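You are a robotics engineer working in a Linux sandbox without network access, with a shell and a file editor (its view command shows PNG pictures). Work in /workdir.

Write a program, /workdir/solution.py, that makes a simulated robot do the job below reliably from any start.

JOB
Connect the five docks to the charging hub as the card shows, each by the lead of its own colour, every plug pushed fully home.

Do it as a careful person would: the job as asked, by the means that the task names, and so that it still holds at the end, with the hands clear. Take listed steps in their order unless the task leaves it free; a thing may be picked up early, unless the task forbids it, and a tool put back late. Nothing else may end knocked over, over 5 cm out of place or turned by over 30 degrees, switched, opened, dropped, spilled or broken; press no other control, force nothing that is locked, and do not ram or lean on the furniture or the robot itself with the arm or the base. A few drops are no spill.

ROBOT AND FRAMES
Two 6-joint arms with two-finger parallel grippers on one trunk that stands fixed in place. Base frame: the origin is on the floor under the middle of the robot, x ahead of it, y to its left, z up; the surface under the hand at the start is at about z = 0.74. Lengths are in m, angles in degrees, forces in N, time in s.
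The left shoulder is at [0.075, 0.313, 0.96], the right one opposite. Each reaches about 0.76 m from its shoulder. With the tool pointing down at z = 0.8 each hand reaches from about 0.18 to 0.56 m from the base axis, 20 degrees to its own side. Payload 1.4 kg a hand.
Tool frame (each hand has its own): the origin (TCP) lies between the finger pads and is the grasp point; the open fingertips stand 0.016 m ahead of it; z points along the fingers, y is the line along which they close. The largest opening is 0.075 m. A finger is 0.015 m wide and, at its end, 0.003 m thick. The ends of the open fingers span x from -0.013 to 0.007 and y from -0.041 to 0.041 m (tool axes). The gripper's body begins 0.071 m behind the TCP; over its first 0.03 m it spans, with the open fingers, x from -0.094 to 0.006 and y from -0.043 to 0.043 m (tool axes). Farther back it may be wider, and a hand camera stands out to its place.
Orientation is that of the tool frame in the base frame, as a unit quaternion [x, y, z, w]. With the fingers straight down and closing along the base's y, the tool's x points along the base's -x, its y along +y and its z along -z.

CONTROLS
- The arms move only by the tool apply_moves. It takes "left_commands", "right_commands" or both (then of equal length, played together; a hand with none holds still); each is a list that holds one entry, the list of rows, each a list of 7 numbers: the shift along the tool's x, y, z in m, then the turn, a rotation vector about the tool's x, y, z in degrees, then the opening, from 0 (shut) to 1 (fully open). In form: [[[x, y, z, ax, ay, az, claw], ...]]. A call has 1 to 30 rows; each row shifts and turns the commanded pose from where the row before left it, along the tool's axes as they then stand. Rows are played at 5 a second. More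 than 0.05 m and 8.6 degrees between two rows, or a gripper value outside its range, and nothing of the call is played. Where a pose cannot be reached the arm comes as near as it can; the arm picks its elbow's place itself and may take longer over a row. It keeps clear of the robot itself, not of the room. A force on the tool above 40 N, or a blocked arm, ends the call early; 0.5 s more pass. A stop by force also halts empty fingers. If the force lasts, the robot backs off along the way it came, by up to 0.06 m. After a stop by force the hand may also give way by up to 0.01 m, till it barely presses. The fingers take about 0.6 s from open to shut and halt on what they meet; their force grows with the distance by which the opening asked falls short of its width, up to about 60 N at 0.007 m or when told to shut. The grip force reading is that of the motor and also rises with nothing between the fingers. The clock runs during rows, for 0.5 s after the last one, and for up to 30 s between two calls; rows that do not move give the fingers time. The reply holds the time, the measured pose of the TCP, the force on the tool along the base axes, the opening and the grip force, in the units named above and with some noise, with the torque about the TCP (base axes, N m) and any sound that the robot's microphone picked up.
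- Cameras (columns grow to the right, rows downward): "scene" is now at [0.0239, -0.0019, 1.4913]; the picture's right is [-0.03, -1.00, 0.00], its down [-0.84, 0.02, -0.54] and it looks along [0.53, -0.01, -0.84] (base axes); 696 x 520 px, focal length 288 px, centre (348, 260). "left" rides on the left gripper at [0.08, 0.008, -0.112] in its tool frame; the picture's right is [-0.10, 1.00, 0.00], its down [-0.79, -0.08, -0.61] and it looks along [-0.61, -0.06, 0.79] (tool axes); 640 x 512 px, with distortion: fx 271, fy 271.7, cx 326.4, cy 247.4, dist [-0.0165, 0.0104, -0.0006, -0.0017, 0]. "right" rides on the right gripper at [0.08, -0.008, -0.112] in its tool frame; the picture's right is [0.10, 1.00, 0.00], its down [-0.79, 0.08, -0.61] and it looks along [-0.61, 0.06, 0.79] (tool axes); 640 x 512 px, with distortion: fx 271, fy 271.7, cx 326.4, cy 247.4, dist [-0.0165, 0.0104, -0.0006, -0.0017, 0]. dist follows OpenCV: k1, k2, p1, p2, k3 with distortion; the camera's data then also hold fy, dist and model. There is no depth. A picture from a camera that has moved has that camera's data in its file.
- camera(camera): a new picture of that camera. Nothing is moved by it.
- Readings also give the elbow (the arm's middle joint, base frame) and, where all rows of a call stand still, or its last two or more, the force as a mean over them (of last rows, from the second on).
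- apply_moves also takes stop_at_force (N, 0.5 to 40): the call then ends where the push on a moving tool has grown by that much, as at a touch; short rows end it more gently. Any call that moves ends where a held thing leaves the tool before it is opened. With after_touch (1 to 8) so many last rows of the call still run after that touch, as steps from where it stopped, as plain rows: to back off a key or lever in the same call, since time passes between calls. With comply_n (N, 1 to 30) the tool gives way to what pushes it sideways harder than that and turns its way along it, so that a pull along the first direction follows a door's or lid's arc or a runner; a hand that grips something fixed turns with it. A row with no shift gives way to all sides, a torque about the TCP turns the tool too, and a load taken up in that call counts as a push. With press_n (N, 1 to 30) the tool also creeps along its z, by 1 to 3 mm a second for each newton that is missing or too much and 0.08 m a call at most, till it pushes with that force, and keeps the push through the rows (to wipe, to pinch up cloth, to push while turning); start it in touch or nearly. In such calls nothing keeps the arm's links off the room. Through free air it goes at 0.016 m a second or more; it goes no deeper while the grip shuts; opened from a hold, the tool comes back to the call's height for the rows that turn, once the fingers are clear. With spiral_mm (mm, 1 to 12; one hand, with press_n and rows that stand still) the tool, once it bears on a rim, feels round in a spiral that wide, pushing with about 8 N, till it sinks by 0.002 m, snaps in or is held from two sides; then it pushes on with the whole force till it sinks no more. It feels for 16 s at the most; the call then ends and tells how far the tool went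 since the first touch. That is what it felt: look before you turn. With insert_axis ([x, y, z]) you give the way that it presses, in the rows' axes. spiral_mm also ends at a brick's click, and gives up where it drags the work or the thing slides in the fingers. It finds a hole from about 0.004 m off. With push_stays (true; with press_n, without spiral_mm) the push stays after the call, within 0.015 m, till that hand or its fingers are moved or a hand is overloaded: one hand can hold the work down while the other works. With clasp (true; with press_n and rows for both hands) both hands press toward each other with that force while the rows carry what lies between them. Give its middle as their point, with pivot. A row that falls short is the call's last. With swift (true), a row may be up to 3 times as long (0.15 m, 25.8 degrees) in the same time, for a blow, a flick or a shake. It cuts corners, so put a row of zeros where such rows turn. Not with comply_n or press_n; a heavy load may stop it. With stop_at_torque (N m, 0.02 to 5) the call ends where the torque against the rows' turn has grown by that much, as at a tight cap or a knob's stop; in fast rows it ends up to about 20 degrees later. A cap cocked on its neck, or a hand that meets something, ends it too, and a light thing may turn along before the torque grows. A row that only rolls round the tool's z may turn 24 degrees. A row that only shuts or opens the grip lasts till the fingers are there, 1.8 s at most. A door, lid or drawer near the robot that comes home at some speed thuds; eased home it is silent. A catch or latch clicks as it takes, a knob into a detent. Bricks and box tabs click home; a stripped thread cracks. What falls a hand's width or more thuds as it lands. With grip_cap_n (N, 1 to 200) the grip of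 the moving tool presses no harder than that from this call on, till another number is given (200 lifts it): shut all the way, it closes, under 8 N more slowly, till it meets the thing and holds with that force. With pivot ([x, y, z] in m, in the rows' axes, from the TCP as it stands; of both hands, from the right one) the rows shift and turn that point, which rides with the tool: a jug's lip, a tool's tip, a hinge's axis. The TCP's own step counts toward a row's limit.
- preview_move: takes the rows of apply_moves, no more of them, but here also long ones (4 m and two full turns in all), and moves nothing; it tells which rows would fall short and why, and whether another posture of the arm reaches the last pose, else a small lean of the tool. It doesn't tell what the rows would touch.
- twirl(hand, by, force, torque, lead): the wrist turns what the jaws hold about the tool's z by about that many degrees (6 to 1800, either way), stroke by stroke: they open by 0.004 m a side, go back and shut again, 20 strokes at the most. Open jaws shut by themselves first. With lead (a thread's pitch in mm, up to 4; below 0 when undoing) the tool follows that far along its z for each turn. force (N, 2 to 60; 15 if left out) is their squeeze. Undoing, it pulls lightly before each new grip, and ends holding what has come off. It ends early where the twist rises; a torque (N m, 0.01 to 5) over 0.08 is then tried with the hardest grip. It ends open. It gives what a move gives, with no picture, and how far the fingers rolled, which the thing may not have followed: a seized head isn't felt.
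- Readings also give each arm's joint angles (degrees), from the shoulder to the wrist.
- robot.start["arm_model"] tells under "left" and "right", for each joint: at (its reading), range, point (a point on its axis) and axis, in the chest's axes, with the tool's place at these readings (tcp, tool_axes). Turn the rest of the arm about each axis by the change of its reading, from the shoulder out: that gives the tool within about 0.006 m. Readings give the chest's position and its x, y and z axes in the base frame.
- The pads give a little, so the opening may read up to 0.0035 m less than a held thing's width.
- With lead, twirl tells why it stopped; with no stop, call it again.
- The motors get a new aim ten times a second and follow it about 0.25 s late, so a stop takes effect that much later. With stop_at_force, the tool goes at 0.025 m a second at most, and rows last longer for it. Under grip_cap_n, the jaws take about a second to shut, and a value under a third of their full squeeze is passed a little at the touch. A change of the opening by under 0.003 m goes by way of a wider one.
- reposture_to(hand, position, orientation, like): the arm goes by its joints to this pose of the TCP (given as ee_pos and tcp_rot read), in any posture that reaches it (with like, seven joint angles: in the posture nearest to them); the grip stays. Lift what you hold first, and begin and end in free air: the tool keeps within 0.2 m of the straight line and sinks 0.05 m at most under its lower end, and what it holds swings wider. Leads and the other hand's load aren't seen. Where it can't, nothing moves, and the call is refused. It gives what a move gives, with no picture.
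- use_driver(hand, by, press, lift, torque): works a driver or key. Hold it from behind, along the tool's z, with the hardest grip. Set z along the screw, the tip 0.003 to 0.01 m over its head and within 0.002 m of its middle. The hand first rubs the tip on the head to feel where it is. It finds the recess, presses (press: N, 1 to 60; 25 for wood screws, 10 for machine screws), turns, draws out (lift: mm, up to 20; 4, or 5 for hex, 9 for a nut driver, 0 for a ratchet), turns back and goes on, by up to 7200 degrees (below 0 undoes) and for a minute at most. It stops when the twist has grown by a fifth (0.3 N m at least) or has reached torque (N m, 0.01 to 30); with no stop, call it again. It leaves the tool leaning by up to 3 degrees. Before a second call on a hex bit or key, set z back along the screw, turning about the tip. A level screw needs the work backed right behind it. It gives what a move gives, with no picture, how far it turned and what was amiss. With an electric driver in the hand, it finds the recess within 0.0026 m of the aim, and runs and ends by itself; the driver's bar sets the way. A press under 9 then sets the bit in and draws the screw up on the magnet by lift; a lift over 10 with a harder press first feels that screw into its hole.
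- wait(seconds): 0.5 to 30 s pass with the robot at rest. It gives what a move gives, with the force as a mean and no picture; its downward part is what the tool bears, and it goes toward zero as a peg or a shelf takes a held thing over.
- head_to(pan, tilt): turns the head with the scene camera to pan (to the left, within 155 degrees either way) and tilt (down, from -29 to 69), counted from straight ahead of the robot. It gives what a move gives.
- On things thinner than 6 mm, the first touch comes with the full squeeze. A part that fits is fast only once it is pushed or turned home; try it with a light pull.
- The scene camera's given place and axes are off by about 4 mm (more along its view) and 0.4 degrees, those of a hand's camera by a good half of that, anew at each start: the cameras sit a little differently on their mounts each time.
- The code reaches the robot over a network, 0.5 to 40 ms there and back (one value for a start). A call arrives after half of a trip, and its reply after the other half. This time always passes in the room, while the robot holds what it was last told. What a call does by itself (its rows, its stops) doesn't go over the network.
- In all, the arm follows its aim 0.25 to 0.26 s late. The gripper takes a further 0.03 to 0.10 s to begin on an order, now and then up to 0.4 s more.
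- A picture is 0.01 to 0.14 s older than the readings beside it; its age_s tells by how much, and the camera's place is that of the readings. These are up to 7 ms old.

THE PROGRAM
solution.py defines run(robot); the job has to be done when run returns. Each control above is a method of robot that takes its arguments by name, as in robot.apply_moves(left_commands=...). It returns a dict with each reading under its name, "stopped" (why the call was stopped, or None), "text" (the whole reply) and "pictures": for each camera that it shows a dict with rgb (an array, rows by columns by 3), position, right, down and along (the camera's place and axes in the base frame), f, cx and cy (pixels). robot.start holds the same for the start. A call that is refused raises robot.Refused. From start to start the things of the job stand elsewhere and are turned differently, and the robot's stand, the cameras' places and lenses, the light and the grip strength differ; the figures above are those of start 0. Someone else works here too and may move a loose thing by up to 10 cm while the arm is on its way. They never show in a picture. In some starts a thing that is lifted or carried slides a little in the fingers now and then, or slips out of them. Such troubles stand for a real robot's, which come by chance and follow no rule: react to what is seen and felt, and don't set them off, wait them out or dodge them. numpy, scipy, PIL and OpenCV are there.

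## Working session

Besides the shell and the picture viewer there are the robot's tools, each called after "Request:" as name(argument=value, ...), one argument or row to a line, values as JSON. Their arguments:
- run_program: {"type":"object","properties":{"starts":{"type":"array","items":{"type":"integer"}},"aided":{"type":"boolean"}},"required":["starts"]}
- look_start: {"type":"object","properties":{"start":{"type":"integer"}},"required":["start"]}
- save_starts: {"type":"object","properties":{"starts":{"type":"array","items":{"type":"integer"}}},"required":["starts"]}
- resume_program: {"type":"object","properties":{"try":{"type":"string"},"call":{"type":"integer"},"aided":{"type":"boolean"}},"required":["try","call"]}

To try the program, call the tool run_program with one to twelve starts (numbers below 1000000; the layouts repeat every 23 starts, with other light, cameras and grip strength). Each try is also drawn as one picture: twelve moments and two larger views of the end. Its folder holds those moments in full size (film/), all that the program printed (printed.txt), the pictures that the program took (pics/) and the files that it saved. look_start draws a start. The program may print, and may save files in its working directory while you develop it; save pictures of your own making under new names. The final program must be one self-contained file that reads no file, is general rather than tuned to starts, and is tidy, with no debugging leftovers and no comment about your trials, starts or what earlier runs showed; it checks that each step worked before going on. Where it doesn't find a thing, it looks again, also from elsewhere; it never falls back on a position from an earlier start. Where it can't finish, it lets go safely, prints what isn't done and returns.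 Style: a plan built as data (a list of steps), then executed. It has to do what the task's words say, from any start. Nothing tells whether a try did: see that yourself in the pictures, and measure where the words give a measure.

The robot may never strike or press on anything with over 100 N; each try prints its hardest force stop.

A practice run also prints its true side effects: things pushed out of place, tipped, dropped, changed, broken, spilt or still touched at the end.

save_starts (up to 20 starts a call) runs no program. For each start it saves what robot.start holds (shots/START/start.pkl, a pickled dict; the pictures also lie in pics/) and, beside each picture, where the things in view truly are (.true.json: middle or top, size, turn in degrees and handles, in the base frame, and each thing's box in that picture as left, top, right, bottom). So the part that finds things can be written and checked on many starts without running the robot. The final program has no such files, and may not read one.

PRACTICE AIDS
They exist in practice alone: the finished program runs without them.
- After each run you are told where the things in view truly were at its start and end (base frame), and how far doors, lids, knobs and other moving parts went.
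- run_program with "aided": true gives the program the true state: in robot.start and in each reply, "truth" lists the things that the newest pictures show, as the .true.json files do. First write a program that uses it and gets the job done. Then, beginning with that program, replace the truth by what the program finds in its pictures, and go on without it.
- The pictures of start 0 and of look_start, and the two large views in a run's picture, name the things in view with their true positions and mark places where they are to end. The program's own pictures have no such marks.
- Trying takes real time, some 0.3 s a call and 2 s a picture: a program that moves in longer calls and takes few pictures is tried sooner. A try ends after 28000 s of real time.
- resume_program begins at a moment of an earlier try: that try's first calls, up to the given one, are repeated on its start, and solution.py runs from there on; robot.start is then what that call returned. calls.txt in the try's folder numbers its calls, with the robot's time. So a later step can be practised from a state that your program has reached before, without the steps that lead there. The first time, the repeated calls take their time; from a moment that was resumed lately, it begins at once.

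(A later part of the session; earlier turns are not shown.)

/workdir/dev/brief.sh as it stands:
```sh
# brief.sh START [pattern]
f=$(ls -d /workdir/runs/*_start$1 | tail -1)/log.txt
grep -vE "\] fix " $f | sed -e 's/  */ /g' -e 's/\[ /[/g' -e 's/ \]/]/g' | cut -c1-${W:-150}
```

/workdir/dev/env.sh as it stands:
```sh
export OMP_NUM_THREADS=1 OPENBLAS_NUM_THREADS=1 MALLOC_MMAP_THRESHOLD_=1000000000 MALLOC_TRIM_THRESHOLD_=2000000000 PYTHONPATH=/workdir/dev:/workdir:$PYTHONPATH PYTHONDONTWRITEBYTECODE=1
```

```bash
cd /workdir; for s in 125 117 99; do echo == $s; W=130 sh dev/brief.sh $s | grep -E "pick|PIC|down|none|setback|real" | grep -v "PIC down"; done
```

```text
== 125
[11 23] pick red 42 10.0 [0.206 0.454 0.002] -4.948500791071143 0.2896042308894131
[13 29] pick red 42 -10.0 [0.202 0.454 0.002] -7.217666092534642 1.2306287757283136
[15 35] down 0.008 [2.6 -0.3 -2.8]
[18 36] PIC shut red 42 [-10, 10] 0.0 gap 0.00 grip 45 h -2.0
[20 38] PIC lifted gap 0.00 grip 45 h 16.1
[25 45] pick red 42 -10.0 [0.212 0.45 0.002] 6.983077541034541 0.2896128773295796
[27 49] pick red 42 -10.0 [0.212 0.448 0.002] 15.680683118811091 1.6278003394918337
[29 54] down 0.008 [1.2 -1. -5.]
[30 55] down 0.014 [2.9 -0.6 -5.]
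[33 57] PIC shut red 42 [-10, 10] 0.002 gap 2.30 grip 3 h 0.1
[35 58] PIC lifted gap 2.30 grip 3 h 2.7
[40 64] pick red 42 10.0 [0.198 0.45 0.002] 5.768655974268423 0.28960428614450656
[42 69] pick red 42 10.0 [0.198 0.45 0.002] -1.212821032086464 1.0210873814202364
[44 75] down 0.008 [-0.8 -0.8 -2.4]
[47 78] PIC shut red 42 [-10, 10] cap gap 2.00 grip 32 h -1.5
[49 79] PIC lifted gap 2.00 grip 32 h 18.6
[55 87] pick red 42 45.0 [0.178 0.454 0.002] 16.107428961726885 0.4681810095018864
[57 91] pick red 42 45.0 [0.18 0.452 0.002] 12.626867013525938 0.962843192387859
[59 97] down 0.008 [4. 0.8 1.3]
[62 98] PIC shut red 42 [-45, 45] 0.0 gap 0.00 grip 45 h 1.9
[64 100] PIC lifted gap 0.00 grip 45 h 20.3
[69 107] pick red 42 -45.0 [0.2 0.448 0.002] -29.751930527026694 0.2991202546239213
[71 112] pick red 42 -45.0 [0.2 0.45 0.002] -35.48665639191236 1.6877578823419044
[75 120] down 0.008 [2.6 -0.5 -2.]
[78 121] PIC shut red 42 [-45, 45] 0.002 gap 2.80 grip 7 h -1.1
[80 123] PIC lifted gap 2.80 grip 7 h 18.0
[85 130] none red 50
[85 130] pick blue 30 0.0 [-0.118 0.332 0.002] 73.55716219094037 0.0
[87 136] pick blue 30 0.0 [-0.118 0.336 0.002] 70.93914385188532 0.514387701344208
[89 141] down 0.008 [0.9 -0.9 0.]
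[92 142] PIC shut blue 30 [0] 0.0 gap 0.00 grip 46 h 0.9
[94 144] PIC lifted gap 0.00 grip 46 h 20.6
[99 152] pick blue 30 0.0 [-0.128 0.336 0.002] 66.59745214369667 0.0
[101 160] pick blue 30 0.0 [-0.128 0.34 0.002] 70.14895926680654 0.4497204577231312
[103 165] down 0.008 [-0.2 0.2 -0.3]
[106 166] PIC shut blue 30 [0] 0.002 gap 3.10 grip 5 h 0.6
[108 168] PIC lifted gap 3.10 grip 6 h 16.9
[113 176] pick blue 10 0.0 [-0.136 0.328 0.002] 70.0572912979558 0.0
[115 184] pick blue 10 0.0 [-0.136 0.336 0.002] 67.98671262087727 0.32256240448157997
[117 188] down 0.008 [-1.1 1.6 0.1]
[120 190] PIC shut blue 10 [0] 0.0 gap 1.10 grip 59 h 1.1
[122 191] PIC lifted gap 1.10 grip 59 h 26.5
[127 199] pick blue 10 0.0 [-0.012 0.426 0.002] 81.01159650014645 0.0
[129 208] pick blue 10 0.0 [-0.01 0.426 0.002] 81.34986161879132 0.06920742352613297
[131 212] down 0.008 [-1.2 0.3 -0.7]
[134 214] PIC shut blue 10 [0] 0.002 gap 2.80 grip 10 h 0.5
[136 215] PIC lifted gap 2.80 grip 10 h 19.0
[141 223] real 430 cpu 60
== 117
[11 28] pick red 42 -10.0 [0.194 0.452 0.002] 24.92778766059892 1.2140002297710177
[13 35] pick red 42 -10.0 [0.196 0.45 0.002] 21.90473227357294 1.4767500764999928
[21 47] down 0.008 [-1.2 -0.3 -4.9]
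[22 48] down 0.014 [-0.5 -1. -4.7]
[25 49] PIC shut red 42 [-10, 10] 0.0 gap 0.00 grip 45 h 0.0
[27 51] PIC lifted gap 0.00 grip 45 h 7.0
[32 58] pick red 42 -10.0 [0.182 0.462 0.002] 22.76292505221753 0.28961473032761087
[34 65] pick red 42 -10.0 [0.182 0.46 0.002] 23.18286215786284 0.464736988389369
[36 70] down 0.008 [-2.1 0.7 -2.5]
[39 71] PIC shut red 42 [-10, 10] 0.002 gap 3.20 grip 6 h -1.2
[41 73] PIC lifted gap 3.20 grip 6 h 18.3
[46 80] pick red 42 -10.0 [0.172 0.466 0.002] -7.625975654891651 0.31122178150965946
[48 86] pick red 42 -10.0 [0.172 0.466 0.002] 2.52360519702455 1.4107134429018642
[56 98] down 0.008 [1.3 0.4 -2.1]
[59 100] PIC shut red 42 [-10, 10] cap gap 1.70 grip 33 h -1.0
[61 102] PIC lifted gap 1.70 grip 33 h 14.1
[67 110] pick red 42 -45.0 [0.156 0.466 0.002] -13.638377048469808 0.44052221039747635
[69 116] pick red 42 -45.0 [0.156 0.466 0.002] -5.226654161046019 1.3873251699116351
[71 120] down 0.008 [1.3 -0.5 -2.2]
[74 121] PIC shut red 42 [-45, 45] 0.0 gap 0.00 grip 45 h -1.0
[76 123] PIC lifted gap 0.00 grip 45 h 18.0
[81 129] pick red 42 -45.0 [0.146 0.474 0.002] -17.825032000235627 0.4140306531883604
[83 136] pick red 42 -45.0 [0.148 0.476 0.002] -17.617694777790717 0.5465072097991942
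[85 140] down 0.008 [0.4 -1.6 -1.9]
[88 141] PIC shut red 42 [-45, 45] 0.002 gap 3.00 grip 6 h -1.0
[90 143] PIC lifted gap 3.00 grip 6 h 18.3
[95 150] none red 50
[95 150] pick blue 30 0.0 [-0.024 0.452 0.002] -86.97645534383194 0.0
[97 158] pick blue 30 0.0 [-0.02 0.45 0.002] -87.80202030881138 0.16054048350410957
[99 163] down 0.008 [-1.6 0.8 -1.2]
[102 164] PIC shut blue 30 [0] 0.0 gap 0.10 grip 45 h -0.2
[104 166] PIC lifted gap 0.10 grip 46 h 18.6
[109 175] pick blue 30 0.0 [0.008 0.434 0.002] -49.28736905086403 0.0
[111 182] pick blue 30 0.0 [0.01 0.434 0.002] -51.135539693094024 0.2032927390082444
[113 187] down 0.008 [-0.2 1. -1.1]
[116 188] PIC shut blue 30 [0] 0.002 gap 2.90 grip 6 h -0.2
[118 190] PIC lifted gap 2.90 grip 6 h 18.9
[123 198] pick blue 10 0.0 [-0.156 0.366 0.002] -59.83794860140439 0.0
[125 203] pick blue 10 0.0 [-0.156 0.37 0.002] -59.80560082549521 0.20285031222904557
[127 208] down 0.008 [-0.5 0.6 -1.]
[130 210] PIC shut blue 10 [0] 0.0 gap 1.10 grip 58 h -0.1
[132 211] PIC lifted gap 1.10 grip 58 h 20.6
[137 219] pick blue 10 0.0 [-0.17 0.368 0.002] -57.19199137354939 0.0
[139 224] pick blue 10 0.0 [-0.168 0.368 0.002] -57.25231218920436 0.2821261357480655
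[141 229] down 0.008 [0.8 -0.5 -1.]
[144 231] PIC shut blue 10 [0] 0.002 gap 2.90 grip 7 h 0.0
[146 232] PIC lifted gap 2.80 grip 6 h 18.0
[151 240] real 486 cpu 63
== 99
[11 30] pick red 42 10.0 [0.098 0.532 0.002] 81.02034797092759 0.28961991317148567
[13 38] pick red 42 10.0 [0.104 0.532 0.002] 76.99955904051366 0.7565383427153528
[15 42] down 0.008 [-1. -0.6 -3.]
[18 43] PIC shut red 42 [-10, 10] 0.0 gap 0.90 grip 53 h -2.3
[20 45] PIC lifted gap 0.70 grip 53 h 16.5
[25 53] pick red 42 10.0 [0.082 0.532 0.002] 81.84044878457102 0.28961991353397626
[27 59] pick red 42 10.0 [0.088 0.532 0.002] 79.68010093123101 0.57426106782708
[29 62] down 0.008 [-2.4 -0.5 -3.1]
[32 64] PIC shut red 42 [-10, 10] 0.002 gap 2.30 grip 2 h -2.1
[34 66] PIC lifted gap 2.30 grip 2 h 16.7
[39 74] pick red 42 170.0 [0.068 0.538 0.002] 86.24529024614972 0.2896199130478333
[41 81] pick red 42 170.0 [0.072 0.54 0.002] 85.96310781077982 0.4261917381455155
[43 84] down 0.008 [0.8 0.4 -2.3]
[46 87] PIC shut red 42 [-10, 10] cap gap 1.90 grip 16 h -1.5
[48 89] PIC lifted gap 1.80 grip 15 h 19.5
[54 98] pick red 42 -45.0 [0.166 0.54 0.002] -16.231250046095465 0.40721223839452225
[56 104] pick red 42 -45.0 [0.162 0.542 0.002] -4.9174924784545615 1.6219927616536098
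[58 108] down 0.008 [3.3 -0.5 -2.2]
[61 109] PIC shut red 42 [-45, 45] 0.0 gap 0.00 grip 40 h -2.6
[63 111] PIC lifted gap 0.00 grip 40 h 18.3
[68 118] pick red 42 -45.0 [0.17 0.54 0.002] -16.698293258899056 0.41239094708557494
[70 124] pick red 42 -45.0 [0.17 0.544 0.002] -17.01851643285135 0.5980445187397274
[72 128] down 0.008 [2.3 -0.9 -1.3]
[75 130] PIC shut red 42 [-45, 45] 0.002 gap 1.90 grip 0 h -0.6
[77 132] PIC lifted gap 2.00 grip 0 h 17.7
[82 139] none red 50
[82 139] pick blue 30 0.0 [-0.022 0.518 0.002] -48.449058952893346 0.0
[84 145] pick blue 30 0.0 [-0.028 0.522 0.002] -49.1385050779036 0.22780299488766131
[86 149] down 0.008 [-0.5 -1.5 -1.4]
[89 150] PIC shut blue 30 [0] 0.0 gap 0.00 grip 41 h -0.6
[91 152] PIC lifted gap 0.00 grip 40 h 19.0
[96 160] pick blue 30 0.0 [-0.082 0.488 0.002] -49.15497607908709 0.0
[98 168] pick blue 30 0.0 [-0.08 0.488 0.002] -49.6316959623973 0.07848279831928667
[100 173] down 0.008 [0. 1.2 -1.6]
[103 175] PIC shut blue 30 [0] 0.002 gap 2.40 grip 1 h -0.6
[105 176] PIC lifted gap 2.50 grip 2 h 17.0
[110 185] pick blue 10 0.0 [-0.086 0.472 0.002] -54.12890766289255 0.0
[112 192] pick blue 10 0.0 [-0.06 0.444 0.002] -61.38403022192848 1.3736427032353802
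[114 197] down 0.008 [0.6 -0.5 2.1]
[117 198] PIC shut blue 10 [0] 0.0 gap 2.00 grip 53 h 2.3
[119 200] PIC lifted gap 2.00 grip 53 h 21.9
[124 208] pick blue 10 0.0 [-0.128 0.49 0.002] -40.90173065588052 0.0
[126 215] pick blue 10 0.0 [-0.076 0.476 0.002] -42.35211449594356 1.6216248994497293
[128 221] down 0.008 [1. -0.4 -0.8]
[131 223] PIC shut blue 10 [0] 0.002 gap 4.60 grip 25 h -0.1
[133 225] PIC lifted gap 4.60 grip 26 h 19.6
[138 232] real 521 cpu 59
```

```bash
cd /workdir && . dev/env.sh && python dev/show.py 0.9 5 160,170,480,420 125:20 35 49 64 80 117:27 41 61 76 90 99:20 34 48 77 105
```

```text
(no output)
```

View /workdir/dev/v.png

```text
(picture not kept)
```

```bash
cd /workdir && for s in 122 127 92; do echo == $s; W=120 sh dev/brief.sh $s | grep -vE "seen|hover|heard: snap|SEATED" | sed -e 's/tongue/t/' -e 's/| free.*//' | awk '{ if ($3=="close"||$3=="close!"||$3=="down") {printf " %s", substr($0,index($0,$3))} else printf "\n%s",$0 }'; done
```

```text
== 122

[21 60] HOLD yellow hub insert left cost 0.3 [-0.1711 0.304 0.0184] tilt 30 heading -76 None close [0. -0.3 0.2] down 0.008 [-2. 0. -0.4]
[24 66] took gap 16.9 [1.3966 -0.2015 -0.6131] height 0.4 plug z 6.0
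[26 68] held 0 fit 0.78 [0.7 0.1 0.5] [0. 0.1 0.1] front 5.9 rear z -6.3 
[28 73] held 0 fit 0.77 [0.3 0. 0.2] [0.1 0. 0.2] front 5.6 rear z -6.4  close [0.7 -0. -0.6]
[32 80] push 16 [8.6 0.5 -0.9] t 9.5
[38 94] HOLD yellow dock insert left cost 0.3 [-0.0951 0.2925 0.0184] tilt 30 heading 34 None close [0.4 0. 0.] down 0.008 [0.4 0.3 -0.6]
[41 100] took gap 13.0 [1.8409 -0.3275 -0.7391] height 0.3 plug z 6.3
[43 102] held 1 fit 0.78 [-1.3 0. 1.3] [0.1 -0.6 -0.2] front 8.7 rear z -7.1 
[45 107] held 0 fit 0.89 [1.7 -0. 0.2] [0.1 0.4 0.] front 7.1 rear z -7.3  close [-0.8 0. -0.1]
[49 115] push 16 [7.6 0.2 -0.3] t 10.5
[53 122] HOLD blue hub insert left cost 0.1 [-0.042 0.4334 0.0185] tilt 25 heading -60 None close [0. -0.3 -0.6] down 0.008 [-0.6 -0.4 -2.2]
[56 128] took gap 17.0 [-0.3171 -0.0609 -2.2442] height -1.2 plug z 5.9
[58 130] held 0 fit 0.72 [0.8 0. 0.1] [-0. 1.3 0.2] front 5.1 rear z -6.2 
[60 135] held 0 fit 0.86 [-0.2 0. 0.6] [-0.2 -2. -0.4] front 5.4 rear z -6.4  close [-0.6 1.4 -1.3] close [1.2 -0.9 0.]
[66 144] push 16 [7.5 0.2 0.1] t 9.5
[72 159] HOLD blue dock insert left cost 0.3 [0.0157 0.4328 0.0184] tilt 30 heading 45 None close [-0.8 0.9 -2.8] down 0.008 [-0.7 0.7 -2.6]
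[75 165] took gap 12.9 [1.4743 1.6672 -2.8159] height -1.8 plug z 5.2
[77 166] held 0 fit 0.78 [2.3 -0. 0.6] [-0.1 1.4 0.3] front 5.9 rear z -6.7 
[79 169] held 0 fit 0.71 [0.7 0.1 -0.2] [0.1 -0.4 -0.] front 5.2 rear z -6.4  close [-0.4 -0.3 -0.3]
[83 176] push 16 [4.7 0.9 -1.] t 6.5
[87 185] HOLD red hub insert left cost 1.2 [0.0842 0.4033 0.0185] tilt 25 heading -87 None close [0.4 1.7 0.6] down 0.008 [-1. 1.4 -4.3] down 0.014 [0.3 1.6 -4.5]
[91 193] took gap 17.2 [-2.6564 1.4284 -0.9343] height 0.1 plug z 3.9
[93 194] held 0 fit 0.68 [3.6 -0.1 0.7] [0.1 -0.4 -0.2] front 0.9 rear z -6.4 
[96 203] held 0 fit 0.74 [-0.1 0.2 0.3] [0.1 -0.2 -0.4] front 1.0 rear z -6.6  close [1. -1.5 -1.2] close [0.8 2.7 0.4] close [-1.4 -0.1 -0.8]
[104 214] push 16 [7.2 0.9 -0.5] t 9.5
[110 226] HOLD red dock insert left cost 2.1 [0.1326 0.3771 0.0184] tilt 30 heading -23 None close [0.6 0.3 -0.3] down 0.008 [-0.6 -0.8 -5.5] down 0.014 [-0.4 0.4 -5.6]
[114 232] took gap 13.1 [5.3894 -0.9601 -1.0608] height -0.0 plug z 3.1
[116 234] held 2 fit 0.67 [11.2 -0.6 0.4] [0. -0.7 -1.8] front 0.4 rear z -6.0 
[119 242] held 0 fit 0.59 [2.1 0.2 0.1] [0. 0.1 -0.1] front -1.7 rear z -6.1  close [-1.3 -0.5 -1.]
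[123 250] push 16 [5.4 0.8 -1.] t 6.5
[128 262] HOLD green hub insert right cost 1.9 [-0.133 -0.2604 0.0184] tilt 20 heading 95 None close [1. -0. 0.1] down 0.008 [0.4 -0.8 -1.7]
[131 270] took gap 16.7 [1.7181 0.2777 -1.6727] height -0.7 plug z 4.4
[133 271] held 0 fit 0.66 [2.4 0.1 0.7] [-0.3 -1.3 -1.1] front 3.7 rear z -6.2 
[135 276] held 0 fit 0.59 [-0.3 0. 0.1] [-0.3 0.9 -0.4] front 4.0 rear z -6.5  close [-2.1 -0.4 -0.9]
[139 284] push 16 [8.1 -0.7 -0.6] t 9.5
[145 297] HOLD green dock insert right cost 1.7 [-0.0576 -0.2283 0.0184] tilt 30 heading 94 None close [0.4 -0. 0.6] down 0.008 [-0.6 -0.7 -1.2]
[148 303] took gap 13.0 [0.4853 -0.1566 -1.5889] height -0.6 plug z 4.7
[150 304] held 0 fit 0.81 [-1. 0. -0.] [0.1 1. -0.4] front 6.8 rear z -5.9 
[152 308] held 0 fit 0.74 [0.3 0.6 -0.1] [0.1 -0.2 0.3] front 6.5 rear z -5.8  close [-1.2 -0.3 -0.9]
[156 316] push 16 [9.6 0.5 -0.8] t 10.5
[160 324] HOLD orange hub insert right cost 1.5 [-0.0251 -0.3398 0.0184] tilt 20 heading 89 None close [-0.7 0. -0.7] down 0.008 [-1.7 0.8 -0.7]
[163 330] PRINT CAPPED
[163 330] real 717 cpu 65== 127

[21 63] HOLD yellow hub insert left cost 0.8 [-0.1391 0.3132 0.0178] tilt 40 heading -76 None close [-0.7 0.4 0.4] down 0.008 [-2.1 1. -1.4]
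[24 69] took gap 17.0 [0.5329 0.8474 -1.745] height -0.7 plug z 5.5
[26 71] held 0 fit 0.69 [-1.5 -0. 0.3] [-0.2 -1.2 -0.2] front 7.0 rear z -5.9 
[28 76] held 0 fit 0.76 [-0.9 -0. 0.] [0.1 -1.5 0.3] front 8.0 rear z -5.7  close [-2.2 1.4 -0.8] close [1.6 3.1 -0.7] close [0.5 -0.4 0.6]
[36 88] push 16 [9.3 1.6 1.] t 9.5
[42 100] HOLD yellow dock insert left cost 0.3 [-0.0644 0.3011 0.0184] tilt 30 heading 35 None close [-1.1 0.1 0.2] down 0.008 [-1.6 1.1 -1.1]
[45 105] took gap 12.9 [0.4979 0.1519 -1.3766] height -0.4 plug z 6.2
[47 107] held 0 fit 0.72 [0.4 0.1 0.4] [0.5 1.3 0.4] front 6.0 rear z -6.5 
[49 113] held 0 fit 0.96 [0. -0. 0.] [-0.1 0.1 -0.3] front 5.9 rear z -6.5  close [-1.8 1.1 -2.] close [-0. -0.5 1.]
[55 122] push 16 [8.4 -0. 0.1] t 10.5
[59 131] HOLD blue hub insert left cost 0.1 [-0.0229 0.4114 0.0185] tilt 25 heading -96 None close [2.8 1.9 0.9] close [2.5 0.5 -0.1] down 0.008 [1.1 0.8 -2.4]
[64 139] took gap 16.7 [1.7868 1.1887 -2.4407] height -1.4 plug z 5.9
[66 141] held 0 fit 0.69 [1. -0.1 -0.3] [0.4 0.3 -0.] front 3.6 rear z -5.5 
[68 147] held 0 fit 0.72 [-0.3 0. 0.6] [-0.2 -1.3 -0.2] front 4.0 rear z -5.8  close [0.9 1.9 -1.] close [0. 1.9 0.3] close [-0.3 2.7 -1.5] close! [0.2 3.4 -1.]
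[78 161] push 16 [1. 1.6 -4.1] t 9.5
[80 163] held 0 fit 0.72 [-0.3 0. 0.2] [-0.1 0.2 -0.3] front 4.3 rear z -6.1  close [0. 2.4 -3.3] close [0.7 1.1 -3.] close [0.3 0.7 1.1] close! [-1.3 -0. -0.9]
[90 176] push 16 [0.7 -1.6 -0.4] t 9.5
[92 178] held 0 fit 0.74 [-0.4 -0. 0.2] [-0.1 0.2 -0.1] front 4.7 rear z -6.4  close [2.1 0.7 0.9]
[96 185] push 16 [8.1 -0.7 -0.2] t 9.5
[102 200] HOLD blue dock insert left cost 1.4 [0.0513 0.3833 0.0178] tilt 40 heading -32 None close [-0.6 -0. 0.7] down 0.008 [-2.3 0.9 -1.8]
[105 206] took gap 12.9 [1.0396 0.3788 -1.7135] height -0.7 plug z 5.1
[107 208] held 0 fit 0.88 [-0.7 0.2 -0.2] [0. 0.4 0.1] front 7.3 rear z -5.7 
[109 212] held 1 fit 0.74 [-1.2 -0.1 0.3] [-0.1 0.6 -0.4] front 8.5 rear z -6.0  close [-1.5 -0.3 -1.4] close [-0.9 0.5 -0.6]
[115 222] push 16 [2.9 1.9 -0.3] t 6.5
[121 233] HOLD red hub insert left cost 0.1 [-0.1062 0.2904 0.0185] tilt 25 heading -84 None close [0.2 0.7 1.3] down 0.008 [-0.7 0.1 -1.2]
[124 239] took gap 17.1 [-0.6591 -0.091 -1.312] height -0.3 plug z 6.4
[126 240] held 0 fit 0.55 [0.9 -0.1 0.1] [0.1 0.9 0.5] front 5.0 rear z -6.1 
[128 245] held 1 fit 0.69 [-1.6 0. 0.8] [0.1 1.8 -0.2] front 6.5 rear z -7.3  close [-0.8 2.7 -1.2] close [4. 1.3 0.4] close [-0.7 1.6 -2.9] close! [-3. -1.3 -1.6]
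[138 258] push 16 [1. -0.9 -0.] t 9.5
[139 262] push 21 [8.9 -0.6 0.1] t 9.5
[145 275] HOLD red dock insert left cost 3.2 [0.0761 0.3831 0.0184] tilt 30 heading -2 None close [-1.5 4.4 -2.5] close [0.4 -2.7 2.4] down 0.008 [-0.1 -1.1 -1.9]
[150 283] took gap 12.9 [2.6162 0.5548 -1.7743] height -0.8 plug z 4.9
[152 284] held 0 fit 0.82 [0.9 0.1 0.4] [0.2 1. 0.2] front 7.7 rear z -6.4 
[154 290] held 0 fit 0.91 [0.5 -0.2 -0.2] [-0.3 -0.3 -0.3] front 7.1 rear z -6.1  close [-0.3 1.3 -0.3] close [-0.4 1.4 -0.3] close [-0.9 -0.8 0.2]
[162 302] push 16 [-1.4 1. -3.2] t 6.5
[163 306] push 21 [-1.2 1.3 -3.1] t 6.5
[164 309] !! apply_moves stopped in row 13 (left hand): the arm was blocked; the commanded pose []
[164 309] push 26 [0.9 2.4 -0.9] t 6.5
[166 312] held 0 fit 0.95 [0. 0.1 -0.] [-0. -0.1 0.] front 7.1 rear z -6.1  close [0.9 3.6 -1.3] close [2.6 -0.5 1.6] close [-0.2 1.6 1.] close! [1.1 1.4 -0.3]
[176 326] push 16 [-2.1 1.7 -2.6] t 6.5
[178 328] held 2 fit 0.91 [0.9 -0.1 -0.4] [-0.1 -0.6 -0.2] front 6.3 rear z -5.7 
[179 331] PRINT CAPPED
[179 331] real 786 cpu 59== 92

[21 64] HOLD yellow hub insert left cost 0.1 [-0.1425 0.303 0.0185] tilt 25 heading -92 None close [-0.4 -0. -0.5] down 0.008 [-1.5 0.5 -2.1]
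[24 70] took gap 17.1 [1.173 -0.698 -2.0854] height -1.1 plug z 5.8
[26 72] held 0 fit 0.77 [1.7 -0. 0.5] [0.1 -2.4 0.2] front 5.1 rear z -5.8 
[28 77] held 0 fit 0.93 [0.8 -0.2 -0.2] [-0.4 -0.1 0.] front 4.2 rear z -5.5  close [-1. 2.1 -1.8] close [1. 0.2 -0.1]
[34 87] push 16 [9.6 -0.3 0.4] t 9.5
[40 98] HOLD yellow dock insert left cost 0.3 [-0.0659 0.268 0.0184] tilt 30 heading 22 None close [0.8 -0.1 0.2] down 0.008 [-1.2 0.2 -1.9]
[43 104] took gap 12.8 [-0.1439 0.928 -1.9695] height -1.0 plug z 6.2
[45 105] held 0 fit 0.79 [1. -0.4 -0.] [-0.2 0.4 -0.5] front 5.2 rear z -5.8 
[47 108] held 0 fit 0.87 [-0.1 -0.1 -0.1] [-0. -0.3 -0.5] front 5.3 rear z -5.6  close [-0.4 0.5 -0.3]
[51 115] push 16 [9.5 -0.5 -0.3] t 10.5
[57 130] HOLD blue hub insert left cost 0.1 [0.0538 0.4082 0.0185] tilt 25 heading -87 None close [-1.4 -1. -1.7] down 0.008 [0.3 -0.4 -4.2] down 0.014 [0.4 0.1 -4.7]
[61 138] took gap 17.1 [-0.4875 0.2899 -1.0401] height -0.0 plug z 4.6
[63 139] held 0 fit 0.71 [0.3 0.1 -0.1] [-0.2 0. 0.4] front 5.4 rear z -5.7 
[66 147] held 0 fit 0.73 [-0. -0.3 0.3] [-0. -1.8 -0.4] front 5.5 rear z -5.6  close [0.7 1.3 -0.9] close [1.6 1.5 -0.3] close [0.4 0.5 -0.7]
[74 159] push 16 [1.5 -0.1 -0.2] t 9.5
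[75 163] push 21 [1.6 0.1 -0.5] t 9.5
[76 167] push 26 [1.3 -0.4 -0.4] t 9.5
[78 169] held 0 fit 0.76 [-0.3 -0. 0.2] [0.1 -0.1 -0.2] front 5.7 rear z -5.7  close [0.5 -0.3 0.4]
[82 176] push 16 [1.3 0.9 -2.6] t 9.5
[83 181] push 21 [1. 0.1 -1.4] t 9.5
[85 183] held 0 fit 0.81 [-0.2 -0. 0.1] [0.1 0.2 -0.] front 5.9 rear z -5.8  close [-1.5 1.9 -1.2] close [0.2 1.3 -0.7] close [0.2 0. -0.6]
[93 194] push 16 [8.2 -0.2 -0.2] t 9.5
[99 207] HOLD blue dock insert left cost 3.0 [0.1067 0.3875 0.0184] tilt 30 heading -8 None close [-0. -0.5 -0.2] down 0.008 [-0.3 -0.4 -4.9] down 0.014 [-0.5 -0.1 -5.3]
[103 214] took gap 13.0 [3.6017 2.3781 -1.2757] height -0.2 plug z 2.7
[105 216] held 0 fit 0.47 [6.3 -0.6 0.9] [0. -2. -0.5] front 3.1 rear z -6.3 
[107 220] held 0 fit 0.68 [2.6 -0.1 0.2] [-0. 0.4 0.] front 0.5 rear z -6.6  close [-0.7 -1. -0.8] close [0.2 -0.7 -0.7]
[113 230] push 16 [-3.4 -0.4 -3.3] t 6.5
[115 232] held 0 fit 0.68 [0.2 0. -0.] [-0. -0. 0.1] front 0.3 rear z -6.6  close [0.4 0.3 -0.1]
[119 240] push 16 [-3.1 -0.6 -2.8] t 6.5
[121 242] held 0 fit 0.68 [0. -0. 0.] [0. 0. 0.1] front 0.3 rear z -6.6  close [-0.5 0.5 0.]
[125 250] push 16 [3.1 -0.2 0.1] t 6.5
[133 268] HOLD red hub drag left cost 5.8 [0.175 0.5031 0.0176] tilt 42 heading -19 [-0.1387 0.5696 0.0216] close [1.1 1.8 1.2] down 0.008 [0.4 2.2 -5.3] down 0.014 [4.7 2.9 -5.2]
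[137 274] pinched gap 0.1 [5.6481 2.6607 -2.0601]
[137 274] PRINT connect red hub: the fingers missed the cable
[143 283] HOLD red hub drag left cost 5.1 [0.2172 0.3716 0.0176] tilt 42 heading -23 [-0.0799 0.4839 0.0216] close [0.8 -0.3 -0.5] down 0.008 [2.4 0.1 -6.] down 0.014 [3.3 0.8 -7.2]
[147 291] pinched gap 0.0 [4.3077 -0.031 -0.9154]
[147 291] PRINT connect red hub: the fingers missed the cable
[153 300] HOLD red hub drag left cost 4.8 [0.1311 0.4292 0.0184] tilt 30 heading -60 [-0.1393 0.5384 0.0216] close [-2.8 -0.3 -2.1] down 0.008 [-0.4 -0.5 -1.2]
[156 306] pinched gap 1.3 [0.374 -0.2406 -1.111]
[158 312] dragged gap 0.1
[165 334] PRINT CAPPED
[165 334] real 786 cpu 78
```

```bash
cd /workdir && grep -l "spiral" dev/*.py old/* runs/*/solution.py 2>/dev/null; grep -h -i "spiral" runs/00[4-7]*/calls.txt | cut -c1-260 | head -12; grep -h -i -E "spiral|press_n" dev/exp[1-4].py | cut -c1-220; cat dev/pushes.py | head -30
```

```text
dev/exp3.py
runs/008_start10/solution.py
            a.send([a.aim] * 15, press_n=12, insert_axis=ax); LOG(rig.state['text']); show('press')
                a.send([a.aim] * 10, press_n=15, spiral_mm=4, insert_axis=ax); show('spiral')
    trials('blue', 'hub', TONGUE['wide'], PORT_Y[2], [('push', 0, 0), ('spiral', 1.5, -1), ('push', 1, -1), ('spiral', -2, -2), ('push', -1, 1), ('spiral', 0, 0)])
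    trials('blue', 'dock', TONGUE['flat'], DOCK_Y['blue'], [('push', 0, 0), ('spiral', 1.5, -1), ('push', 1, -1), ('spiral', 0, 0)])
import sys,re,numpy as np
def nums(l): return [float(x) for x in re.findall(r'-?\d+\.?\d*',l[l.index('[',2):l.index(']',l.index('[',2))])]
for r in sys.argv[1:]:
    print(r); cur=''; what=''
    for l in open(r+'/log.txt'):
        w=l.split()
        if len(w)<2: continue
        if w[1]=='hold': what=f'{w[2][0]}{w[3][0]} {w[5][0]} t{l.split("tilt ")[1].split()[0]}'
        if w[1]=='held': held=f'f{w[3]} fr{l.split("front ")[1].split()[0]} rz{w[-1]}'
        if w[1]=='front': fr='(%.1f,%.1f)'%tuple(nums(l)[1:]); cur=''
        if 'blocked' in l: cur+=' B'
        if w[1]=='push': n=nums(l); cur+=f' {w[2]}:{n[0]:.0f}'+(f'({n[1]:.0f},{n[2]:.0f})' if max(abs(n[1]),abs(n[2]))>3.5 else '')+('S' if 'snap' in l else '')
        if w[1]=='ease': n=nums(l); print(' ',w[0],what,held,fr,cur,f'| {n[0]:.0f},{n[1]:.0f},{n[2]:.0f}','POP' if 'pop' in l else '')
        elif 'pop' in l: print('  pop at',w[0])
```

```bash
cd /workdir && cat dev/exp3.py | cut -c1-200 | head -70; grep -vE "fix|Pose" runs/008_start10/log.txt | cut -c1-200 | grep -iE "spiral|press|push|trial|felt|sank|sink" | head -70
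```

```text
PLUG_SIZE = {"hub": np.array([0.0274, 0.0176, 0.0116]), "dock": np.array([0.0274, 0.0136, 0.0116])}
TONGUE = {"wide": 0.0095, "flat": 0.0065, "round": 0.0105}
KP = np.array([80, 80, 80, 10, 10, 10.0])

def fit_plug(view, colour, kind, pose, prior, reaches):
    size, x = PLUG_SIZE[kind], np.zeros(6)
    def placed(y): return pose * Pose(y[:3], rot(y[3:]))
    for reach in reaches:
        now = placed(x)
        P, N, T = box_outline(size, 0.0015, now.local(view.camera.p), 0.001)
        keep = ~((P[:, 0] < -size[0] / 2 + 0.002) & (np.abs(P[:, 1]) < 0.005))
        P, N, T = P[keep], N[keep], T[keep]
        uv, out = view.edge_normals(now(P), N @ now.R.T, T @ now.R.T)
        seen, clear = view.find_edges(view.colour(colour), uv, out, reach)
        k = clear > 0.4
        def res(y): return ((view.project(placed(y)(P)) - seen) * out).sum(1)[k]
        x, info = robust_fit(res, x, prior, max(0.4, reach / 5))
    return placed(x), (np.abs(res(x)) < 0.6).sum() / len(P), x

def _run1(robot):
    rig = Rig(robot); L, R = rig.arms['left'], rig.arms['right']
    for a in (L, R): a.go(Pose([0.24, a.sign * 0.46, 0.97], hand_axes(0, 0)))
    rig.call('head_to', pan=0, tilt=58)
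    rig.station = S = find_station(View(rig.call('camera', camera='scene')['pictures']['scene']))
    rad = np.radians
    a = L
    a.go(Pose(S([-0.13, a.sign * 0.1, 0.14]), hand_axes(0, rad(20))), Pose(S([-0.11, a.sign * 0.02, 0.03]), hand_axes(0, rad(20))))
    v = View(rig.call('camera', camera=a.side)['pictures'][a.side]); a.mount = fit_fingertips(v, a.mount)
    a.look()
    a.go(Pose(S([-0.10, a.sign * 0.2, 0.10]), hand_axes(-a.sign * rad(40), rad(15)))); a.look()
    def grasp(col, kind, tongue):
        t = robot.truth['%s %s plug' % (col, kind)]; yaw = rad(t['yaw'] + 90); fwd = np.array([np.cos(yaw), np.sin(yaw), 0])
        plug = Pose(np.array(t['centre']) - tongue / 2 * fwd + S.p - [0.48, -0.07, 0.74], rot(yaw * UP))
        def gp(): return Pose(plug([-0.0075, 0, 0.0135]), hand_axes(plug.yaw, rad(25)))
        flat = np.diag(1 / np.array([0.004, 0.004, 0.0007, 0.01, 0.01, 0.05]) ** 2)
        a.go(gp().shifted([0, 0, 0.06]), claw=0.5); a.go(gp().shifted([0, 0, 0.015])); v = a.look()
        plug, ok, x = fit_plug(v, col, kind, plug, flat, (10, 6, 3, 2)); LOG('plug', ok, x[:3] * 1000, np.degrees(x[3:]))
        a.go(gp()); v = a.look()
        plug, ok, x = fit_plug(v, col, kind, plug, flat, (6, 3, 2)); LOG('plug', ok, x[:3] * 1000, np.degrees(x[3:]), 'tool', plug.local(a.pose().p) * 1000)
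        a.grip(0, 4); LOG('gap', a.gap, a.reading('grasp_force'))
        held = a.pose().inv() * plug; held.p[1] = 0
        yaxis = np.array([0, 1.0, 0]); xaxis = unit(held.R[:, 0] * [1, 0, 1]); held.R = np.c_[xaxis, yaxis, np.cross(xaxis, yaxis)]
        a.go(gp().shifted([0, 0, 0.04]))
        return held
    def inhand(v, col, kind, held):
        pr = np.diag(1 / np.array([0.002, 0.001, 0.001, 0.02, 0.03, 0.02]) ** 2)
        p, ok, x = fit_plug(v, col, kind, v.tool * held, pr, (5, 3, 2)); LOG('held', '%.2f' % ok, (x[:3] * 1000).round(2), np.degrees(x[3:]).round(2))
        return v.tool.inv() * p
    def trials(col, kind, tongue, y, offsets):
        held = grasp(col, kind, tongue)
        held = inhand(a.look(), col, kind, held)
        tipP = Pose([PLUG_SIZE[kind][0] / 2 + tongue, 0, 0])
        sock = S * Pose([0, y, SOCKET_Z])
        def goal(x, dy=0, dz=0): return sock * Pose([x, dy, dz]) * (held * tipP).inv()
        def tip(): return sock.inv() * a.pose() * held * tipP
        def show(tag): t = tip(); LOG(tag, 'tip', (t.p * 1000).round(1), np.degrees(rotvec(t.R)).round(1), 'F', a.reading('contact_force'), 'gap', a.gap)
        def push_aim(g, F, q_from):
            q = a.solve(g)[0]; tool, jac, _ = a.chain.forward(q)
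            f = sock.R[:, 0] * F; r = tool.R @ (held * tipP).p
            return a.chain.forward(q + a.middle + PLAY * np.clip((q - q_from) / 0.004, -1, 1) + jac.T @ np.r_[f, np.cross(r, f)] / KP)[0]
        a.go(goal(-0.06, 0, 0.02), goal(-0.03)); v = a.look(); inhand(v, col, kind, held) if kind == 'dock' else None
        if kind == 'hub': held = inhand(v, col, kind, held)
        for n, (mode, dy, dz) in enumerate(offsets):
            LOG('--- trial', col, kind, mode, dy, dz)
            dy, dz = dy / 1000, dz / 1000
            a.go(goal(-0.02, dy, dz)); a.go(goal(-0.005, dy, dz), step=0.005); a.look(); show('front')
            q0 = a.solve(goal(-0.02, dy, dz))[0]
            if mode == 'push':
                for x in (-0.003, -0.001, 0.001, 0.003, 0.006, 0.009):
[19] --- trial blue hub push 0 0
[41] --- trial blue hub spiral 1.5 -1
[45] spiral tip [11.3  0.  -0.3] [ 0.6 11.4 -4.1] F [-9.2, -0.6, 2.9] gap 0.0171
[55] --- trial blue hub push 1 -1
[77] --- trial blue hub spiral -2 -2
[81] spiral tip [  2.8   1.6 -13.3] [ 2.7 13.7 -3.4] F [-9.5, -0.7, -0.3] gap 0.0171
[90] --- trial blue hub push -1 1
[112] --- trial blue hub spiral 0 0
[116] spiral tip [ 9.6 -1.5 -0.2] [ 3.4 11.1 -2.6] F [-8.6, 1.1, -0.1] gap 0.0171
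[135] --- trial blue dock push 0 0
[157] --- trial blue dock spiral 1.5 -1
[161] spiral tip [85.3 -8.2 31.6] [-1.9 -4.2  0.8] F [-2.2, 0.6, 0.0] gap 0.0
[169] --- trial blue dock push 1 -1
[189] --- trial blue dock spiral 0 0
[193] spiral tip [10.9 -2.5 -2.5] [ 3.4 13.4 -0.5] F [-12.2, 2.6, 4.4] gap 0.0
```

```bash
cd /workdir && grep -vE "fix|Pose" runs/008_start10/log.txt | cut -c1-110 | sed -n '8,200p' | grep -vE "held|plug " | awk '/--- trial/{p=($6=="push")} p' | sed -e 's/  */ /g' | cut -c1-90 | head -90
```

```text
[55] --- trial blue hub push 1 -1
[58] front tip [-6.4 0.6 2.4] [-0.1 0. 0.1] F [-2.6, 2.7, 0.6] gap 0.0171
[59] x-3 tip [-4. 2.2 1.1] [0.1 0.1 0.2] F [-3.1, 2.7, -0.2] gap 0.0171
[60] x-1 tip [-3. 1. 1.8] [-0. 0. 0.] F [-2.2, 2.0, -0.3] gap 0.0171
[61] x1 tip [-0.3 2.8 1. ] [0.1 0. 0.2] F [-2.7, 2.6, 0.8] gap 0.0171
[62] x3 tip [1.6 1.2 1.7] [0. 0. 0.] F [-3.2, 2.7, 0.4] gap 0.0171
[63] x6 tip [1.5 0.9 0.6] [ 0. 0.5 -0.1] F [-2.7, 2.8, -0.4] gap 0.0171
[64] x9 tip [1.9 1.1 0.4] [ 0.1 1. -0.3] F [-3.0, 1.9, 0.3] gap 0.0171
[65] F3 tip [3.2 1.6 0.8] [ 0.2 0.7 -0.2] F [-4.8, 0.1, 0.3] gap 0.0171
[66] F6 tip [6.1 1.2 1. ] [-0.1 0.4 0. ] F [-7.3, 1.1, -1.4] gap 0.0171
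[67] F9 tip [9.4 1.5 1.2] [0. 0.2 0.1] F [-12.1, 2.1, -0.2] gap 0.0171
[68] F12 tip [10.6 1.7 1.3] [ 0. -0.1 0. ] F [-11.4, 1.0, -1.7] gap 0.0171
[69] !! apply_moves None ['heard: snap']
[69] F16 tip [16.1 2.2 1.4] [-0.5 -0.7 0.5] F [-18.3, 2.8, -1.0] gap 0.0171
[70] end tip [12.6 0.5 0.5] [-0.6 -0.2 0.6] F [-18.3, 2.8, -1.0] gap 0.0171
[71] relax tip [ 6.7 -1.3 -0.6] [-0.1 0.9 -0.4] F [-3.4, 2.5, -0.6] gap 0.0171
[72] pull0 tip [ 4.7 -3.7 0.5] [-0.2 -0.5 0.1] F [3.3, -2.2, 0.2] gap 0.0171
[73] pull-3 tip [ 1.9 -4.2 -0.1] [-0.5 -0.5 0.4] F [7.5, -1.7, -0.1] gap 0.0171
[74] pull-6 tip [ 0.5 -3.9 -0.2] [-0.7 -0.9 0.2] F [9.3, -0.9, -2.1] gap 0.0171
[75] !! apply_moves None ['heard: pop']
[75] pull-9 tip [-51.5 -6.2 -9.3] [ 2.3 7.8 -3.5] F [-0.1, -1.2, -1.0] gap 0.0171
[90] --- trial blue hub push -1 1
[93] front tip [-7.7 -1.2 3.9] [-0.1 0.1 -0.1] F [-2.6, 2.9, -0.1] gap 0.0171
[94] x-3 tip [-4.6 -0.6 3.9] [-0. 0.1 -0.2] F [-2.7, 2.5, 0.2] gap 0.0171
[95] x-1 tip [-3.5 -0.2 3.4] [-0. 0.1 -0.2] F [-3.0, 2.7, 0.0] gap 0.0171
[96] x1 tip [ 0.1 -0.4 4.1] [-0. 0.1 -0.2] F [-2.1, 2.9, 0.6] gap 0.0171
[97] x3 tip [ 1.8 -0.3 3.8] [-0. 0.1 -0.2] F [-3.4, 2.9, -0.2] gap 0.0171
[98] x6 tip [ 2.6 -0.7 2.7] [-0. 0.5 -0.3] F [-3.4, 2.2, 0.1] gap 0.0171
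[99] x9 tip [ 3.1 -0.6 0.9] [ 0.2 1.2 -0.5] F [-3.3, 1.8, 0.4] gap 0.0171
[100] F3 tip [ 4.7 -0.1 1.4] [ 0.1 1. -0.1] F [-3.9, 0.9, -1.1] gap 0.0171
[101] F6 tip [7. 0.6 1.3] [0.1 0.7 0.1] F [-6.2, 1.0, -1.2] gap 0.0171
[102] F9 tip [10. 0.9 1.5] [-0.1 0.4 0.2] F [-12.2, 3.7, -1.1] gap 0.0171
[103] F12 tip [11.4 1.3 1.6] [-0.1 0.2 0.3] F [-11.2, 0.7, -2.0] gap 0.0171
[104] !! apply_moves None ['heard: snap']
[104] F16 tip [16.7 1.7 1.7] [-0.4 -0.5 0.7] F [-15.8, 1.3, -1.4] gap 0.0171
[105] end tip [13.3 0.3 0.7] [-0.5 -0.1 0.7] F [-15.8, 1.3, -1.4] gap 0.0171
[106] relax tip [ 7.7 -1.2 -0.4] [-0.2 0.9 -0.4] F [-2.5, 1.4, 0.1] gap 0.0171
[107] pull0 tip [ 5.7 -3.3 0.6] [-0.3 -0.4 -0.2] F [2.7, -2.3, 0.0] gap 0.0171
[108] pull-3 tip [ 2.9 -3.4 0.1] [-0.3 -0.2 0. ] F [5.0, -1.8, -2.5] gap 0.0171
[109] pull-6 tip [ 1.7 -3.8 0.3] [-0.3 -0.4 0.1] F [8.9, -2.8, 0.6] gap 0.0171
[110] !! apply_moves None ['heard: pop']
[110] pull-9 tip [-17.7 -3.1 -1.9] [ 0.7 2.7 -0.7] F [3.5, -1.8, 1.3] gap 0.0171
[135] --- trial blue dock push 0 0
[138] front tip [ 9.4 -5. 10.1] [-1.2 -4.8 1.3] F [-1.7, 0.1, -0.5] gap 0.0
[139] x-3 tip [10.6 -5. 9.8] [-1.1 -4.6 1.3] F [-2.6, 0.1, 1.1] gap 0.0
[140] x-1 tip [12.4 -5.2 10.5] [-1. -4.6 1.3] F [-2.3, 0.7, 1.2] gap 0.0
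[141] x1 tip [14.3 -4.6 10.4] [-1. -4.6 1.3] F [-1.8, -0.3, 0.1] gap 0.0
[142] x3 tip [16.9 -4.5 11.4] [-1. -4.7 1.2] F [-2.4, 0.7, -0.4] gap 0.0
[143] x6 tip [19.1 -4.6 11.1] [-1. -4.6 1.3] F [-2.0, 0.1, 1.0] gap 0.0
[144] x9 tip [22.9 -3.9 12.2] [-1.1 -4.8 1.1] F [-2.2, 0.4, 0.7] gap 0.0
[145] F3 tip [37.3 -4.7 19. ] [-1.8 -8. 1.5] F [-1.2, 0.5, -0.1] gap 0.0
[146] F6 tip [57. -6.9 30.6] [ -2.4 -12.2 1.7] F [-2.3, -0.2, -0.9] gap 0.0
[147] F9 tip [79.7 -7.9 46.6] [ -2.9 -17.6 1.7] F [-0.9, -0.4, -0.6] gap 0.0
[148] F12 tip [102.6 -10.1 70.1] [ -3.6 -23.5 2.1] F [-0.2, 0.1, 1.6] gap 0.0
[149] F16 tip [128.9 -7.2 99.2] [ -3.9 -30.5 3.2] F [0.3, -0.3, -1.4] gap 0.0
[150] end tip [128.9 -7.2 99.2] [ -3.9 -30.5 3.2] F [0.3, -0.3, -1.4] gap 0.0
[151] relax tip [137.2 -7. 124.4] [-1.4 -6. 1.5] F [-4.1, 0.9, -0.8] gap 0.0
[152] pull0 tip [131.7 -7.3 141.3] [-1.3 -4.6 1.3] F [-2.5, 0.2, -1.3] gap 0.0
[153] pull-3 tip [102.4 -4.5 134. ] [-0.1 1.9 1. ] F [-1.6, 0.6, -0.7] gap 0.0
[154] pull-6 tip [ 52.7 1.7 127.9] [0.4 5.6 0.9] F [3.1, -0.1, -0.2] gap 0.0
[155] pull-9 tip [-22.4 8.3 110.2] [ 1.1 10.7 0.1] F [1.5, -0.5, -1.4] gap 0.0
[169] --- trial blue dock push 1 -1
[172] front tip [-5.8 -0.7 0.3] [-0. 0.2 -0.1] F [-2.7, -0.9, 0.7] gap 0.0
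[173] x-3 tip [-3.7 0.5 -0.2] [ 0.1 0.2 -0.1] F [-1.9, 0.1, 0.6] gap 0.0
[174] x-1 tip [-2.5 0.3 -0.5] [ 0.1 0.2 -0.1] F [-1.7, 0.5, 0.4] gap 0.0
[175] x1 tip [-0.2 1.1 0.4] [ 0.1 0.2 -0.1] F [-2.6, -0.5, 0.1] gap 0.0
[176] x3 tip [ 2. 0.6 -0.3] [ 0.1 0.2 -0.1] F [-2.3, 0.0, 1.3] gap 0.0
[177] x6 tip [ 5.2 1.3 -0.3] [ 0.1 0.2 -0.1] F [-3.0, -0.7, -0.2] gap 0.0
[178] x9 tip [ 9.3 0.8 -0.2] [ 0.1 0.1 -0.1] F [-2.1, 0.6, 0.6] gap 0.0
[179] F3 tip [13.1 1.2 1.2] [-0. -0.7 0. ] F [-4.1, 0.5, 0.6] gap 0.0
[180] F6 tip [14.1 1.3 1.8] [ 0.1 -0.9 0.2] F [-5.8, 0.3, -0.8] gap 0.0
[181] F9 tip [15.3 1.7 2.3] [ 0.1 -1.2 0.2] F [-8.6, 0.2, -1.2] gap 0.0
[182] !! apply_moves stopped in row 4 (left hand): the arm was blocked (hand on something 
[182] F12 tip [13.4 1.4 1.4] [ 0.1 -0.7 0. ] F [-0.5, -0.2, -0.2] gap 0.0
[183] !! apply_moves stopped in row 16 (left hand): the arm was blocked (hand on something
[183] F16 tip [13.5 1.6 1.6] [ 0.1 -0.8 0.2] F [0.1, -0.8, 1.7] gap 0.0
[184] end tip [12.9 0.8 0.9] [-0.2 -0.7 -0.2] F [0.1, -0.8, 1.7] gap 0.0
[185] !! apply_moves None ['stops so far: 2']
[185] relax tip [11.8 0.3 0.4] [-0. 0.2 -0.2] F [-2.0, 1.0, -0.3] gap 0.0
[186] !! apply_moves None ['stops so far: 2']
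[186] pull0 tip [ 9.2 -0.2 0.7] [-0.1 -0.2 0.2] F [3.1, -1.1, -0.4] gap 0.0
[187] !! apply_moves None ['stops so far: 2']
[187] pull-3 tip [-10.7 2.8 -8.4] [ 0.5 3. -0. ] F [2.3, 0.2, -0.6] gap 0.0
[188] !! apply_moves None ['stops so far: 2']
```

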